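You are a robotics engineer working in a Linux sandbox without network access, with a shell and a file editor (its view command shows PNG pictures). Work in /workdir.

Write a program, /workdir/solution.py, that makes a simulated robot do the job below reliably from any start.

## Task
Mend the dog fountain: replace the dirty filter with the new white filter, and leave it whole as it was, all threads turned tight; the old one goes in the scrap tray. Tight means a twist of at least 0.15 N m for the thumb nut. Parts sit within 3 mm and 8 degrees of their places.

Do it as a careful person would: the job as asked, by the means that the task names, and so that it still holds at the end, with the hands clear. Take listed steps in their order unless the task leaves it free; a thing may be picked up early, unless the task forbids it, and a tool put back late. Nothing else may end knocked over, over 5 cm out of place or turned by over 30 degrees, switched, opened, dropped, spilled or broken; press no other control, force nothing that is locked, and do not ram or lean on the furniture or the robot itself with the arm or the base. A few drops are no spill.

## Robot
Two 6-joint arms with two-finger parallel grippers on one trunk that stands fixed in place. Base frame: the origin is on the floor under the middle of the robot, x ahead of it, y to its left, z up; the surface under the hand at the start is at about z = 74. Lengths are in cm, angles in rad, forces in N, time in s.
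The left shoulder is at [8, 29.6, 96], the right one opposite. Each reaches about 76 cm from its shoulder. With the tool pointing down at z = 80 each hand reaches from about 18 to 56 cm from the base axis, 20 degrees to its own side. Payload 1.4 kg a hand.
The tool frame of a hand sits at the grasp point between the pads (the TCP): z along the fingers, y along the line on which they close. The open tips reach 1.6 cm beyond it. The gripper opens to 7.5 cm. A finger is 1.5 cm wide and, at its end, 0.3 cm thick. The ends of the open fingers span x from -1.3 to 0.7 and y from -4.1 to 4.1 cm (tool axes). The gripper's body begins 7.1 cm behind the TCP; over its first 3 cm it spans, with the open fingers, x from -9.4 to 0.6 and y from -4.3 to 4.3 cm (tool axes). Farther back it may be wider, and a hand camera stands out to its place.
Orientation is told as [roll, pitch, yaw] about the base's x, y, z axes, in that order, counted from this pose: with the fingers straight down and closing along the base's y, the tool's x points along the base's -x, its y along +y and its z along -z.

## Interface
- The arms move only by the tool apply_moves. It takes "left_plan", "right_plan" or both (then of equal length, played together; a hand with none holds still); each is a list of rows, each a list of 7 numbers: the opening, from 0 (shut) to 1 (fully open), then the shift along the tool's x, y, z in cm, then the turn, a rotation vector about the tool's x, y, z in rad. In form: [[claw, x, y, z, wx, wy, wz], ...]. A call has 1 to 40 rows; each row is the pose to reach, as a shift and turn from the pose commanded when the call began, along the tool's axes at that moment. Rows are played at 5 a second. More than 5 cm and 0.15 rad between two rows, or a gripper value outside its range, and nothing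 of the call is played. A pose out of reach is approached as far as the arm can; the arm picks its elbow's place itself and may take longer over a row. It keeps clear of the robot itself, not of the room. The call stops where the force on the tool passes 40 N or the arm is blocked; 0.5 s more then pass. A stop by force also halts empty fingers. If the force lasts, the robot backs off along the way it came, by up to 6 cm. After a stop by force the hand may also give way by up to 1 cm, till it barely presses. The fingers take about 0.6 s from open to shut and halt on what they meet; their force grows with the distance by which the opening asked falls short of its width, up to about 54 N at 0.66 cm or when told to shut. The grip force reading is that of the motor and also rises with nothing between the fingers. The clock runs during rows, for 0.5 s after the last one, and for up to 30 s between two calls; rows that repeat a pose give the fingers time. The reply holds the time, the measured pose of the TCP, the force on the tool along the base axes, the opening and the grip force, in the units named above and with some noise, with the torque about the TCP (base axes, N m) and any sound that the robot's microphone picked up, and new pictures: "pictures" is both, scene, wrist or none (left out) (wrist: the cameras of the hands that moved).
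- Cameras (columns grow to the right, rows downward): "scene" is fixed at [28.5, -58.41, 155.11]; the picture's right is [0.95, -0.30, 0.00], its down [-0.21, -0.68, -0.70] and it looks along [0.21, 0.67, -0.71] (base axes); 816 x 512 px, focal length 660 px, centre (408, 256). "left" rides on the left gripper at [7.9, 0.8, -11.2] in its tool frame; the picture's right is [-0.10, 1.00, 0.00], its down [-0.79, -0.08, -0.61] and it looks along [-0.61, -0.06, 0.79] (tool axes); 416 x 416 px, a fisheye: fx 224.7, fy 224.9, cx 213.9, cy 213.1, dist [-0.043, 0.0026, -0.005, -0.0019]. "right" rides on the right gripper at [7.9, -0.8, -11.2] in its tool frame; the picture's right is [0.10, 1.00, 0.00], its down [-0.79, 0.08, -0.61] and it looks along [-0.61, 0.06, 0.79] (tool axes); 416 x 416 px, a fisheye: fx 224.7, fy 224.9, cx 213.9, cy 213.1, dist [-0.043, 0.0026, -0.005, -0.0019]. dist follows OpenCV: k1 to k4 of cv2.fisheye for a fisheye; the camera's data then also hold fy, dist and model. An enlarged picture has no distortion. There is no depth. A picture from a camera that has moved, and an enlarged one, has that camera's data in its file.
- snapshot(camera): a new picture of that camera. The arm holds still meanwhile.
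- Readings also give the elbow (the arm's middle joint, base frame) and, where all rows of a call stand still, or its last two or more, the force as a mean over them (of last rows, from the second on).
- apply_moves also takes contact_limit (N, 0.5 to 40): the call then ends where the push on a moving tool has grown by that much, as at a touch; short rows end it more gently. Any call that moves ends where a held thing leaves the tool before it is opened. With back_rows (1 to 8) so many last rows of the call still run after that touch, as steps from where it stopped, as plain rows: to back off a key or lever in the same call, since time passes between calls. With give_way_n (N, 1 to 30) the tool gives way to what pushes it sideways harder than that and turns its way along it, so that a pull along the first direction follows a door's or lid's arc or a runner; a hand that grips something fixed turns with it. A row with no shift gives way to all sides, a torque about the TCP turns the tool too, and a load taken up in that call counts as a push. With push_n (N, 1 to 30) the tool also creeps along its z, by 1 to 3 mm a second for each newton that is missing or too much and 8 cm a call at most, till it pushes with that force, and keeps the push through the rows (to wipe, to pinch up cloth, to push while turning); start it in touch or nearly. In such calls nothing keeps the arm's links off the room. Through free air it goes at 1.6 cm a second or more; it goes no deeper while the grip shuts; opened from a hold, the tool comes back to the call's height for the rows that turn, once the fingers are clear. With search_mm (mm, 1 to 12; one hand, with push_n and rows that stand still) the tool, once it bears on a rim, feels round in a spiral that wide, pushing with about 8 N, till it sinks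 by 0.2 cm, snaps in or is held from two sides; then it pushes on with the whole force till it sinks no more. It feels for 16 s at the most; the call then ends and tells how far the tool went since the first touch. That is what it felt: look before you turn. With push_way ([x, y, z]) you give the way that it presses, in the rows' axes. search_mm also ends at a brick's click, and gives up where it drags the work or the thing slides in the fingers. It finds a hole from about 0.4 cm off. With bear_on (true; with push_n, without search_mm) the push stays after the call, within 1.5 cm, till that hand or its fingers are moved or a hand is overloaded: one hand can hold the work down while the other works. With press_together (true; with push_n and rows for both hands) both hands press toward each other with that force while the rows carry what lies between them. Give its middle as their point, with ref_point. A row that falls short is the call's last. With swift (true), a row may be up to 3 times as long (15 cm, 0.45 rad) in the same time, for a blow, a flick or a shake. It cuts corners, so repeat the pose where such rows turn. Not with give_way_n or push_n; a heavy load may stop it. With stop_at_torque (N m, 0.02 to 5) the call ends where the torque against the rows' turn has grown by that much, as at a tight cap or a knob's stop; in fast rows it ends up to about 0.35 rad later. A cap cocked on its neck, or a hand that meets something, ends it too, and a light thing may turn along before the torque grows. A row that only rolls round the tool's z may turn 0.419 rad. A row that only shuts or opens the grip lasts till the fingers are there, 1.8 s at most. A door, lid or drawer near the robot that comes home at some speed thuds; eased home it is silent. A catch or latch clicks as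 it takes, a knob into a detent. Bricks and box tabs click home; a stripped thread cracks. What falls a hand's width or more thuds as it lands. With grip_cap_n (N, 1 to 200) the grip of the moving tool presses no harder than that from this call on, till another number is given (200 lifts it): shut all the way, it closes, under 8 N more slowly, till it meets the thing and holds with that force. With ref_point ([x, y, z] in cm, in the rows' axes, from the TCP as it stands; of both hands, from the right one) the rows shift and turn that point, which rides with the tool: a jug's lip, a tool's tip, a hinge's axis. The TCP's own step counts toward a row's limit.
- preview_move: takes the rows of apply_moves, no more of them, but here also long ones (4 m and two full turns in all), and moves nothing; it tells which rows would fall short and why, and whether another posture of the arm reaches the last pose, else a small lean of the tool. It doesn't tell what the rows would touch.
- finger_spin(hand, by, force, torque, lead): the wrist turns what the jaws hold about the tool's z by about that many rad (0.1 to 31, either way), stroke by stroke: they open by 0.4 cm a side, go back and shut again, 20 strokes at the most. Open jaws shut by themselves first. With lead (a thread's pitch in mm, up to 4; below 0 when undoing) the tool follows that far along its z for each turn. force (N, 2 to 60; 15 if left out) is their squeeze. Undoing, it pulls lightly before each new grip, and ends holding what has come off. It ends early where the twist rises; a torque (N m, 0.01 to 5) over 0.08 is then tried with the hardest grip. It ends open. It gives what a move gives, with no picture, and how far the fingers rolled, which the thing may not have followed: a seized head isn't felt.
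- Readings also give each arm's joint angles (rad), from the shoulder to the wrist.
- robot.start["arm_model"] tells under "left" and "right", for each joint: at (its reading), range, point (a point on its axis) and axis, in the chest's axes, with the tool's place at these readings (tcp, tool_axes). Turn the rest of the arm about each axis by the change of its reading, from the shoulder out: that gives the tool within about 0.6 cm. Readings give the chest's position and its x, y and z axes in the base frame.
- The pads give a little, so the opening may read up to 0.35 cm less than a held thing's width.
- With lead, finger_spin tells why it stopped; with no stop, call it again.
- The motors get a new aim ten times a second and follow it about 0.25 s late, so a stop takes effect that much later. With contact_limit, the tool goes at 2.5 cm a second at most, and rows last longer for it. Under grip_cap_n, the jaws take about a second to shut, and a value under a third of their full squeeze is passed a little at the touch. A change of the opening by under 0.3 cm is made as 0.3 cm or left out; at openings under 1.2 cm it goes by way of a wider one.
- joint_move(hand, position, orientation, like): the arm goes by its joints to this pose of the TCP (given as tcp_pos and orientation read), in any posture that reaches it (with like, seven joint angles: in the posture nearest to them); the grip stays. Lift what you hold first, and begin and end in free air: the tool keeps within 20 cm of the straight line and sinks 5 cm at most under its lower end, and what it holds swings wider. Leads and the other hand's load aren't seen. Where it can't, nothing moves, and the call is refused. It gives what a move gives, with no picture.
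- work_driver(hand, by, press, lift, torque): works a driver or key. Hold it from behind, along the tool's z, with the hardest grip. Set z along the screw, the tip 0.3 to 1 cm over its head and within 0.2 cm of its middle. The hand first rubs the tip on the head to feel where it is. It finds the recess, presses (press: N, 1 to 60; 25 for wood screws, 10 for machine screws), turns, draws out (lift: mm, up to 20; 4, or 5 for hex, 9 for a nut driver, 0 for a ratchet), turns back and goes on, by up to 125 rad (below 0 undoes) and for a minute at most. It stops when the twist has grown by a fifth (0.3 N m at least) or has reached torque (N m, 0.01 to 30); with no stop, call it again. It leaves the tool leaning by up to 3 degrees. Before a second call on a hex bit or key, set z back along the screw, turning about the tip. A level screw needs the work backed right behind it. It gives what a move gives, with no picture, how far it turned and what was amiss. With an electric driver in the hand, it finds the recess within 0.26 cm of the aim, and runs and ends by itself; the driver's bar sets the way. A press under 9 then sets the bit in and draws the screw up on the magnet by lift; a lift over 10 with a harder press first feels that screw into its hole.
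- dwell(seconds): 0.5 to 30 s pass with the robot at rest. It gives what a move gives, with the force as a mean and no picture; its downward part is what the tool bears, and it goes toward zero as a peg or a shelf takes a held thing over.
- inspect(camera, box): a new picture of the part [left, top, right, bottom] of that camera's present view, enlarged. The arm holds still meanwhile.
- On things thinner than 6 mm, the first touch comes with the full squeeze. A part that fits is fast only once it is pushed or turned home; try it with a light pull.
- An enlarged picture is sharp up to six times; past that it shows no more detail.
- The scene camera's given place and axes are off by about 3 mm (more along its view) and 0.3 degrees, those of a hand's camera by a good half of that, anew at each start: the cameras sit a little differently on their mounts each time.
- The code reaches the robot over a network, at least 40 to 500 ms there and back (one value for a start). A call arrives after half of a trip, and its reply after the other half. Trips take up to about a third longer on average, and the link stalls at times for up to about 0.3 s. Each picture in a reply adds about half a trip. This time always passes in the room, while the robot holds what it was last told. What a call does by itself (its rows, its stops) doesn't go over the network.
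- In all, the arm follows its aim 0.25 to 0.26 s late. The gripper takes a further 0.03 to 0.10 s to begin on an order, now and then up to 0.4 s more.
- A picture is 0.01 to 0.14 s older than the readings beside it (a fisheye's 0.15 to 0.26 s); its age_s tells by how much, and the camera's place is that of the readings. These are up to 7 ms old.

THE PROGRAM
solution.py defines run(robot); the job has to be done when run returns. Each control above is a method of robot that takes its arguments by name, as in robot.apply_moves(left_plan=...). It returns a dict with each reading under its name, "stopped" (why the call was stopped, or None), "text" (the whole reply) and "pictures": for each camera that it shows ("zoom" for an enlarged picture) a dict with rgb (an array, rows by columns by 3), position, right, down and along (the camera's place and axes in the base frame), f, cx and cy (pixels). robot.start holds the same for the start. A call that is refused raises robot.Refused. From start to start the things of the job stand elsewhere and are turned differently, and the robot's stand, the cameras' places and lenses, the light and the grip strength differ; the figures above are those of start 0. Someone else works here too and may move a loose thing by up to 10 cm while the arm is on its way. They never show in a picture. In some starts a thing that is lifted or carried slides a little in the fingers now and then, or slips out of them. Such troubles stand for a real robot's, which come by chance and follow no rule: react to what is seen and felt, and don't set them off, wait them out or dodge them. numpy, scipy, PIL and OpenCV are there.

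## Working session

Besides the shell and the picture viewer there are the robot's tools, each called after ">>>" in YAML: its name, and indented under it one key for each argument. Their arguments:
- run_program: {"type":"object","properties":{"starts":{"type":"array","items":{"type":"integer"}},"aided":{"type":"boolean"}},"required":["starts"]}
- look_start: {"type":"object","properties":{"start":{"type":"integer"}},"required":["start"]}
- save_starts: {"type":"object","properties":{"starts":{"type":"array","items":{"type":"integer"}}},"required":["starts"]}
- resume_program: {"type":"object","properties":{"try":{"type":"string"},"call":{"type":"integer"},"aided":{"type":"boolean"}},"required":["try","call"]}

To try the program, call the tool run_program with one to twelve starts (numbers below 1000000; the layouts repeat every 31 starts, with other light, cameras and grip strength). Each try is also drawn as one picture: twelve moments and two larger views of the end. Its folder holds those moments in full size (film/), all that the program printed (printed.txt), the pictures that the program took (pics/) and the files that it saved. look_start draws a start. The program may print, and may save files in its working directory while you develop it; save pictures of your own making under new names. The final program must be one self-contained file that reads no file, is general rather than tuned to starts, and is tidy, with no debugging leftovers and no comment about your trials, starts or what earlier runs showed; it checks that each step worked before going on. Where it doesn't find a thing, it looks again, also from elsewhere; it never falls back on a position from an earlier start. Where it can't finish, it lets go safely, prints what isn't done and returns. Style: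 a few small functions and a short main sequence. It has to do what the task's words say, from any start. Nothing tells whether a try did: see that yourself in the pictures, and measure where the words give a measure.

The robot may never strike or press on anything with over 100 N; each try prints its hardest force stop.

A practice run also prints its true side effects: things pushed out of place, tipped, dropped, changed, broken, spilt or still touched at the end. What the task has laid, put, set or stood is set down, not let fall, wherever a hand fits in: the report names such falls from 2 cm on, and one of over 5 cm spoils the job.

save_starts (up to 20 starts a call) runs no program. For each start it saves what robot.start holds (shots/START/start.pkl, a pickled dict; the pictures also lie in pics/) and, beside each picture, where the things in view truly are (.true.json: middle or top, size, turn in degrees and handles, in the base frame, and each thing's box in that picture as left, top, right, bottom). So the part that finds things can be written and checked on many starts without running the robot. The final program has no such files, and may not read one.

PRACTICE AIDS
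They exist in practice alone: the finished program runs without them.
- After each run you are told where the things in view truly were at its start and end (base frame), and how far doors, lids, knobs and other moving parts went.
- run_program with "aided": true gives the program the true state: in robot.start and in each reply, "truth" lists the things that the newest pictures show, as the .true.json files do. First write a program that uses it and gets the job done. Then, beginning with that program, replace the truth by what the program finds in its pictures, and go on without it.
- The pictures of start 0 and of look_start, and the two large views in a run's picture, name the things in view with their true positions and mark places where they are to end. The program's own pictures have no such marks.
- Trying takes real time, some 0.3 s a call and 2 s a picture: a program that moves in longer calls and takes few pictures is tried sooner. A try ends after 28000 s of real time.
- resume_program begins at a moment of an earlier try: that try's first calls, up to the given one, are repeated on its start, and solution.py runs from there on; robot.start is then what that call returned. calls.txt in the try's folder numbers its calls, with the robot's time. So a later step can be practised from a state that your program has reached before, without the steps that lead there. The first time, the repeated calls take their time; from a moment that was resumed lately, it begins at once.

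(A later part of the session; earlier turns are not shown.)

View /workdir/tmp/slips041.png

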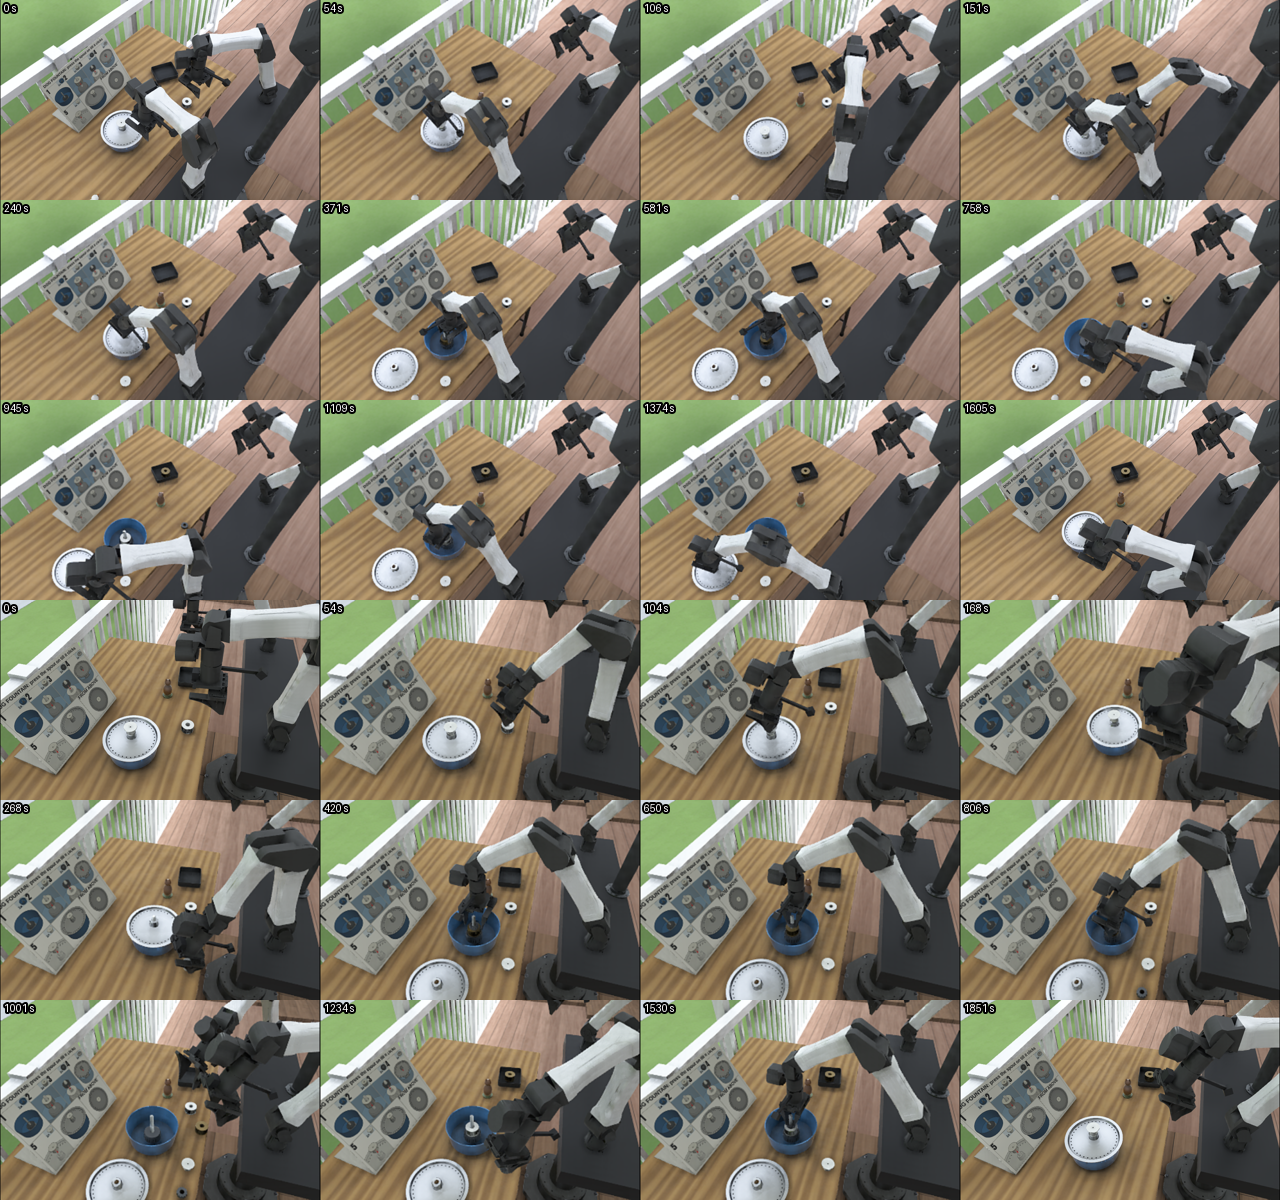

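>>> run_program:
  starts: [222,223,224,225,226,227,228,229,230]

```text
start 222: the program ran to its end; ended at 1616 s after 977 calls; force stops 0; side effects: none; picture: runs/042_start222/film.png
truly, at the start (base frame, cm): fountain tub middle [48.8, 36.9, 80.3], turned -121.0 degrees; white filter middle [38.0, 15.6, 75.5], turned 145.0 degrees; steel drinking tray middle [48.8, 36.9, 82.7], turned -121.0 degrees; fountain spout middle [48.8, 36.9, 86.1], turned -121.0 degrees; scrap top [55.0, -4.7, 74.4], turned -121.0 degrees; scrap tray middle [55.0, -4.7, 75.5], turned -121.0 degrees; china owl middle [48.5, 9.0, 78.6], turned -79.0 degrees; china duck middle [36.5, 67.0, 77.6], turned -86.0 degrees
truly, at the end (base frame, cm): fountain tub middle [48.1, 37.6, 80.3], turned -123.0 degrees; steel drinking tray middle [48.1, 37.6, 82.7], turned -110.0 degrees; fountain spout middle [48.1, 37.6, 86.1], turned -121.0 degrees; dirty filter middle [54.6, -5.2, 75.9], turned 170.0 degrees; scrap top [55.0, -4.7, 74.4], turned -121.0 degrees; china owl middle [48.5, 9.0, 78.6], turned -79.0 degrees; china duck middle [36.5, 67.0, 77.6], turned -86.0 degrees
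The fountain is mended.

start 223: the program ran to its end; ended at 1929 s after 985 calls; force stops 0; side effects: none; picture: runs/042_start223/film.png
truly, at the start (base frame, cm): fountain tub middle [53.8, 23.0, 80.3], turned -52.0 degrees; white filter middle [37.3, 3.0, 75.5], turned -138.0 degrees; steel drinking tray middle [53.8, 23.0, 82.7], turned -52.0 degrees; fountain spout middle [53.8, 23.0, 86.1], turned -52.0 degrees; scrap top [53.4, -18.6, 74.4], turned -89.0 degrees; china owl middle [48.5, -6.0, 78.6], turned -79.0 degrees; china duck middle [36.5, 51.9, 77.6], turned -86.0 degrees; scrap tray middle [53.4, -18.6, 75.5], turned -89.0 degrees
truly, at the end (base frame, cm): fountain tub middle [52.9, 23.2, 80.3], turned -50.0 degrees; steel drinking tray middle [53.0, 23.2, 82.7], turned -51.0 degrees; fountain spout middle [52.9, 23.2, 86.1], turned -51.0 degrees; dirty filter middle [53.1, -18.8, 75.9], turned -114.0 degrees; scrap top [53.4, -18.6, 74.4], turned -89.0 degrees; scrap tray middle [53.4, -18.6, 75.5], turned -89.0 degrees; china owl middle [48.5, -6.0, 78.6], turned -79.0 degrees
The fountain is mended.

start 224: the program ran to its end; ended at 1537 s after 964 calls; force stops 0; side effects: none; picture: runs/042_start224/film.png
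truly, at the start (base frame, cm): fountain tub middle [56.4, 21.9, 80.3], turned -97.0 degrees; white filter middle [50.7, 5.5, 75.5], turned -140.0 degrees; steel drinking tray middle [56.4, 21.9, 82.7], turned -97.0 degrees; fountain spout middle [56.4, 21.9, 86.1], turned -97.0 degrees; scrap top [53.2, -21.7, 74.4], turned -70.0 degrees; china owl middle [53.5, -6.0, 78.6], turned -79.0 degrees; china duck middle [41.5, 51.9, 77.6], turned -86.0 degrees; scrap tray middle [53.2, -21.7, 75.5], turned -70.0 degrees
truly, at the end (base frame, cm): fountain tub middle [55.7, 22.5, 80.3], turned -95.0 degrees; steel drinking tray middle [55.7, 22.5, 82.7], turned -100.0 degrees; fountain spout middle [55.7, 22.5, 86.1], turned -100.0 degrees; dirty filter middle [52.9, -22.2, 75.9], turned -166.0 degrees; scrap top [53.2, -21.7, 74.4], turned -70.0 degrees; scrap tray middle [53.2, -21.7, 75.5], turned -70.0 degrees
The fountain is mended.

start 225: the program ran to its end; ended at 1752 s after 957 calls; force stops 0; side effects: none; picture: runs/042_start225/film.png
truly, at the start (base frame, cm): fountain tub middle [49.0, 19.4, 80.3], turned -136.0 degrees; white filter middle [40.5, -3.4, 75.5], turned -123.0 degrees; steel drinking tray middle [49.0, 19.4, 82.7], turned -136.0 degrees; fountain spout middle [49.0, 19.4, 86.1], turned -136.0 degrees; scrap top [53.2, -19.6, 74.4], turned -121.0 degrees; china owl middle [48.5, -1.0, 78.6], turned -79.0 degrees; scrap tray middle [53.2, -19.6, 75.5], turned -121.0 degrees; china duck middle [36.5, 56.9, 77.6], turned -86.0 degrees
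truly, at the end (base frame, cm): fountain tub middle [49.5, 19.4, 80.3], turned -141.0 degrees; steel drinking tray middle [49.6, 19.4, 82.7], turned -134.0 degrees; fountain spout middle [49.5, 19.4, 86.1], turned -138.0 degrees; dirty filter middle [52.5, -20.4, 75.9], turned 108.0 degrees; scrap top [53.3, -19.6, 74.4], turned -121.0 degrees; scrap tray middle [53.3, -19.6, 75.5], turned -121.0 degrees
Trouble: the spout slipped from the hand.
Trouble: the dirty filter is no longer where it was seen.
The fountain is mended.

start 226: the program ran to its end; ended at 1454 s after 876 calls; force stops 0; side effects: none; picture: runs/042_start226/film.png
truly, at the start (base frame, cm): fountain tub middle [48.3, 26.9, 80.3], turned -45.0 degrees; white filter middle [41.5, 4.0, 75.5], turned -90.0 degrees; steel drinking tray middle [48.3, 26.9, 82.7], turned -45.0 degrees; fountain spout middle [48.3, 26.9, 86.1], turned -45.0 degrees; scrap top [60.5, -17.3, 74.4], turned -96.0 degrees; china owl middle [48.5, -1.0, 78.6], turned -79.0 degrees; china duck middle [36.5, 57.0, 77.6], turned -86.0 degrees
truly, at the end (base frame, cm): fountain tub middle [49.7, 26.7, 80.3], turned -45.0 degrees; steel drinking tray middle [49.8, 26.8, 82.7], turned -46.0 degrees; fountain spout middle [49.7, 26.7, 86.1], turned -47.0 degrees; dirty filter middle [60.6, -17.3, 75.9], turned -117.0 degrees; scrap top [60.5, -17.3, 74.4], turned -96.0 degrees
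The fountain is mended.

start 227: the program ran to its end; ended at 1524 s after 979 calls; force stops 0; side effects: none; picture: runs/042_start227/film.png
truly, at the start (base frame, cm): fountain tub middle [54.6, 17.7, 80.3], turned -65.0 degrees; white filter middle [40.3, -10.4, 75.5], turned -163.0 degrees; steel drinking tray middle [54.6, 17.7, 82.7], turned -65.0 degrees; fountain spout middle [54.6, 17.7, 86.1], turned -65.0 degrees; scrap top [53.2, -24.7, 74.4], turned -94.0 degrees; china owl middle [48.5, -11.0, 78.6], turned -79.0 degrees; china duck middle [36.5, 46.9, 77.6], turned -86.0 degrees; scrap tray middle [53.2, -24.7, 75.5], turned -94.0 degrees
truly, at the end (base frame, cm): fountain tub middle [53.4, 18.1, 80.3], turned -65.0 degrees; steel drinking tray middle [53.5, 18.1, 82.7], turned -67.0 degrees; fountain spout middle [53.4, 18.1, 86.1], turned -67.0 degrees; dirty filter middle [53.1, -25.0, 75.9], turned -126.0 degrees; scrap top [53.2, -24.7, 74.4], turned -94.0 degrees; scrap tray middle [53.2, -24.7, 75.5], turned -94.0 degrees; china owl middle [48.5, -11.0, 78.6], turned -79.0 degrees
The fountain is mended.

start 228: the program ran to its end; ended at 1800 s after 974 calls; force stops 0; side effects: none; picture: runs/042_start228/film.png
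truly, at the start (base frame, cm): fountain tub middle [55.2, 18.8, 80.3], turned -116.0 degrees; white filter middle [43.1, -0.8, 75.5], turned -180.0 degrees; steel drinking tray middle [55.2, 18.8, 82.7], turned -116.0 degrees; fountain spout middle [55.2, 18.8, 86.1], turned -116.0 degrees; scrap top [55.2, -21.1, 74.4], turned -84.0 degrees; china duck middle [41.5, 51.9, 77.6], turned -86.0 degrees; china owl middle [53.5, -6.0, 78.6], turned -79.0 degrees; scrap tray middle [55.2, -21.1, 75.5], turned -84.0 degrees
truly, at the end (base frame, cm): fountain tub middle [54.5, 19.1, 80.3], turned -123.0 degrees; steel drinking tray middle [54.6, 19.1, 82.7], turned -123.0 degrees; fountain spout middle [54.5, 19.1, 86.1], turned -118.0 degrees; dirty filter middle [55.1, -21.4, 75.9], turned -159.0 degrees; scrap top [55.2, -21.1, 74.4], turned -84.0 degrees; china duck middle [41.5, 51.9, 77.6], turned -86.0 degrees; scrap tray middle [55.2, -21.1, 75.5], turned -84.0 degrees
The fountain is mended.

start 229: the program ran to its end; ended at 1516 s after 932 calls; force stops 0; side effects: none; picture: runs/042_start229/film.png
truly, at the start (base frame, cm): fountain tub middle [49.2, 19.8, 80.3], turned -89.0 degrees; white filter middle [37.9, -2.3, 75.5], turned 77.0 degrees; steel drinking tray middle [49.2, 19.8, 82.7], turned -89.0 degrees; fountain spout middle [49.2, 19.8, 86.1], turned -89.0 degrees; scrap top [60.3, -16.8, 74.4], turned -69.0 degrees; china owl middle [48.5, -1.0, 78.6], turned -79.0 degrees; china duck middle [36.5, 56.9, 77.6], turned -86.0 degrees; scrap tray middle [60.3, -16.8, 75.5], turned -69.0 degrees
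truly, at the end (base frame, cm): fountain tub middle [48.0, 19.7, 80.3], turned -91.0 degrees; steel drinking tray middle [48.2, 19.7, 82.7], turned -93.0 degrees; fountain spout middle [48.0, 19.7, 86.1], turned -93.0 degrees; dirty filter middle [60.1, -16.3, 75.9], turned 36.0 degrees; scrap top [60.3, -16.8, 74.4], turned -69.0 degrees
The fountain is mended.

start 230: the program ran to its end; ended at 1416 s after 875 calls; force stops 0; side effects: none; picture: runs/042_start230/film.png
truly, at the start (base frame, cm): fountain tub middle [44.9, 20.3, 80.3], turned -109.0 degrees; white filter middle [44.0, -3.6, 75.5], turned -176.0 degrees; steel drinking tray middle [44.9, 20.3, 82.7], turned -109.0 degrees; fountain spout middle [44.9, 20.3, 86.1], turned -109.0 degrees; scrap top [55.8, -27.3, 74.4], turned -116.0 degrees; china owl middle [48.5, -11.0, 78.6], turned -79.0 degrees; china duck middle [36.5, 47.0, 77.6], turned -86.0 degrees
truly, at the end (base frame, cm): fountain tub middle [45.7, 20.1, 80.3], turned -107.0 degrees; steel drinking tray middle [45.7, 20.2, 82.7], turned -111.0 degrees; fountain spout middle [45.7, 20.1, 86.1], turned -111.0 degrees; dirty filter middle [55.8, -27.1, 75.9], turned 172.0 degrees; scrap top [55.9, -27.3, 74.4], turned -116.0 degrees; scrap tray middle [55.9, -27.3, 75.5], turned -116.0 degrees; china owl middle [48.5, -11.0, 78.6], turned -79.0 degrees
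The fountain is mended.
```

```bash
cd /workdir && python3 - <<'EOF'
from PIL import Image, ImageDraw
import glob,os
dirs={int(d.split('start')[1]):d for r in ('037','041','042') for d in glob.glob(f'runs/{r}_start*')}
M=Image.new('RGB',(8*170,4*170))
for i,s in enumerate(sorted(dirs)):
    d=dirs[s]
    snaps=sorted(int(os.path.basename(p).split('_')[0]) for p in glob.glob(d+'/pics/*_left.png'))
    zs=sorted(int(os.path.basename(p).split('_')[0]) for p in glob.glob(d+'/pics/*_zoom.png'))
    # the zoom that follows the last long stretch without zooms (the tightening)
    gaps=[(b-a,b) for a,b in zip(zs,zs[1:]) if b-a>110]
    z=gaps[-1][1]
    p=glob.glob(d+f'/pics/*{z}_zoom.png')[0]
    im=Image.open(p).convert('RGB').resize((170,170)); ImageDraw.Draw(im).text((3,3),str(s),fill=(255,255,0))
    M.paste(im,(170*(i%8),170*(i//8)))
M.save('tmp/nuts.png')
M=Image.new('RGB',(5*320,4*200))
for i,s in enumerate(range(212,231)):
    im=Image.open(sorted(glob.glob(dirs[s]+'/film/*.png'))[-1]).convert('RGB').resize((320,200)); ImageDraw.Draw(im).text((3,3),str(s),fill=(255,255,0))
    M.paste(im,(320*(i%5),200*(i//5)))
M.save('tmp/ends.png')
EOF
md5sum solution.py runs/042_start230/solution.py; grep -h Trouble runs/03[7]_*/printed.txt runs/04[12]_*/printed.txt | sort | uniq -c; grep -l Trouble runs/037_*/printed.txt runs/04[12]_*/printed.txt; grep -nE "open\(|pickle|truth|import os" solution.py
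```

```text
e9c8ba6e3a3582bf36c5f3e1c1b6cfc9  solution.py
e9c8ba6e3a3582bf36c5f3e1c1b6cfc9  runs/042_start230/solution.py
      2 Trouble: the dirty filter is no longer where it was seen.
      1 Trouble: the dirty filter slipped from the hand.
      1 Trouble: the drinking tray slipped from the hand.
      1 Trouble: the spout slipped from the hand.
      1 Trouble: the thumb nut is no longer where it was seen.
      1 Trouble: the white filter is no longer where it was seen.
runs/037_start209/printed.txt
runs/041_start212/printed.txt
runs/041_start215/printed.txt
runs/041_start218/printed.txt
runs/041_start220/printed.txt
runs/042_start225/printed.txt
```

View /workdir/tmp/nuts.png

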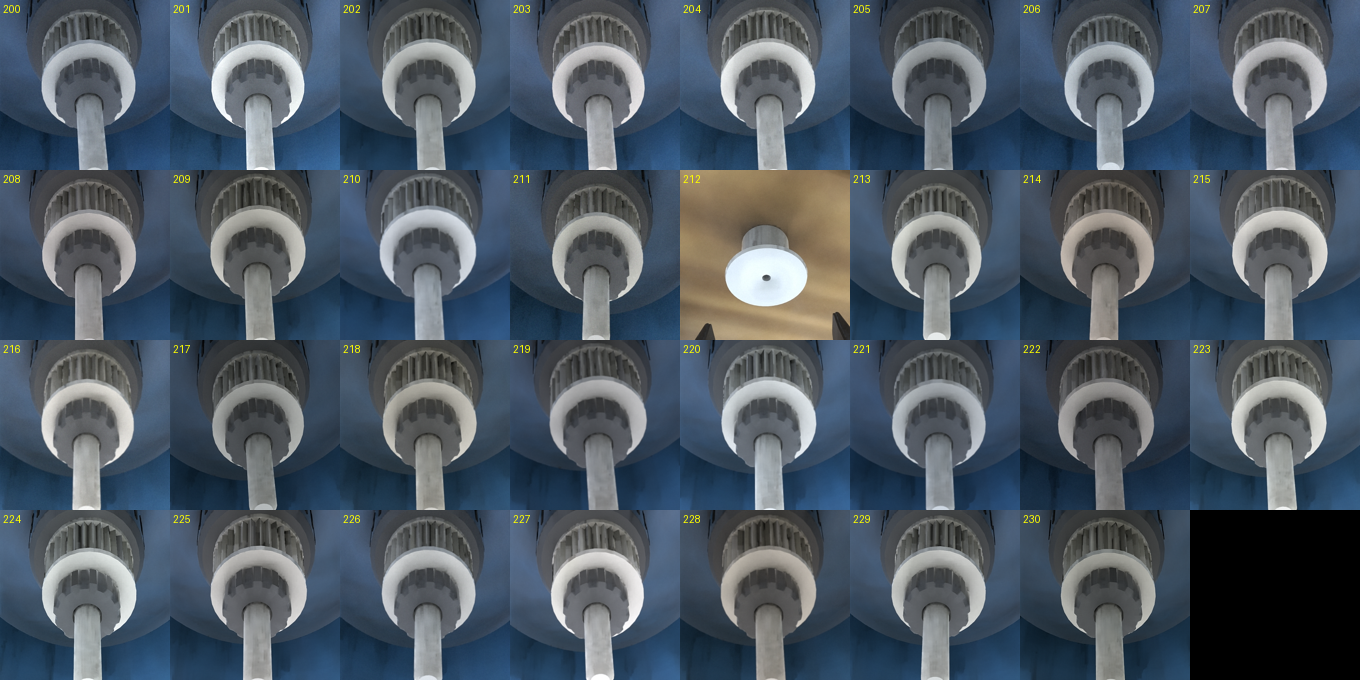

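View /workdir/tmp/ends.png

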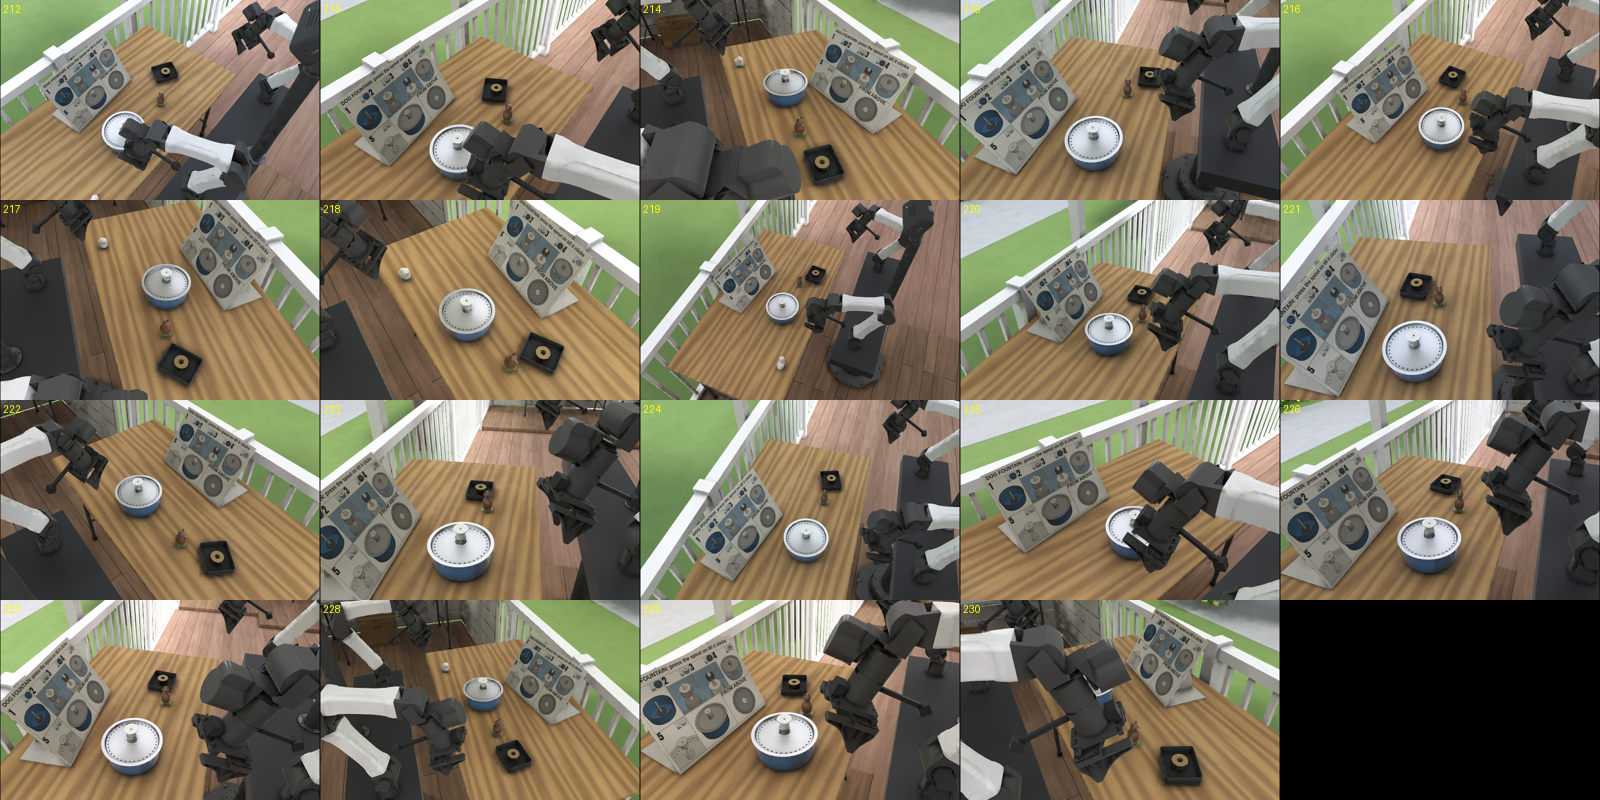

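```bash
cd /workdir && python3 - <<'EOF'
from PIL import Image, ImageDraw
import glob,os
ps=sorted(glob.glob('runs/041_start212/pics/*_zoom.png'),key=lambda p:int(os.path.basename(p).split('_')[0]))[-7:]
M=Image.new('RGB',(7*190,190))
for i,p in enumerate(ps):
    im=Image.open(p).convert('RGB').resize((190,190)); ImageDraw.Draw(im).text((3,3),os.path.basename(p),fill=(255,255,0)); M.paste(im,(190*i,0))
M.save('tmp/n212.png')
EOF
```

```text
(no output)
```

View /workdir/tmp/n212.png

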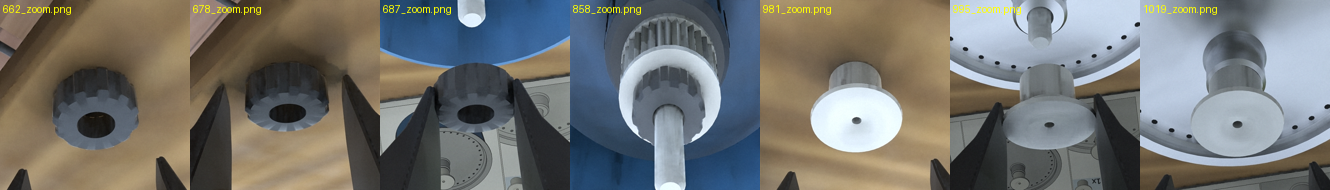

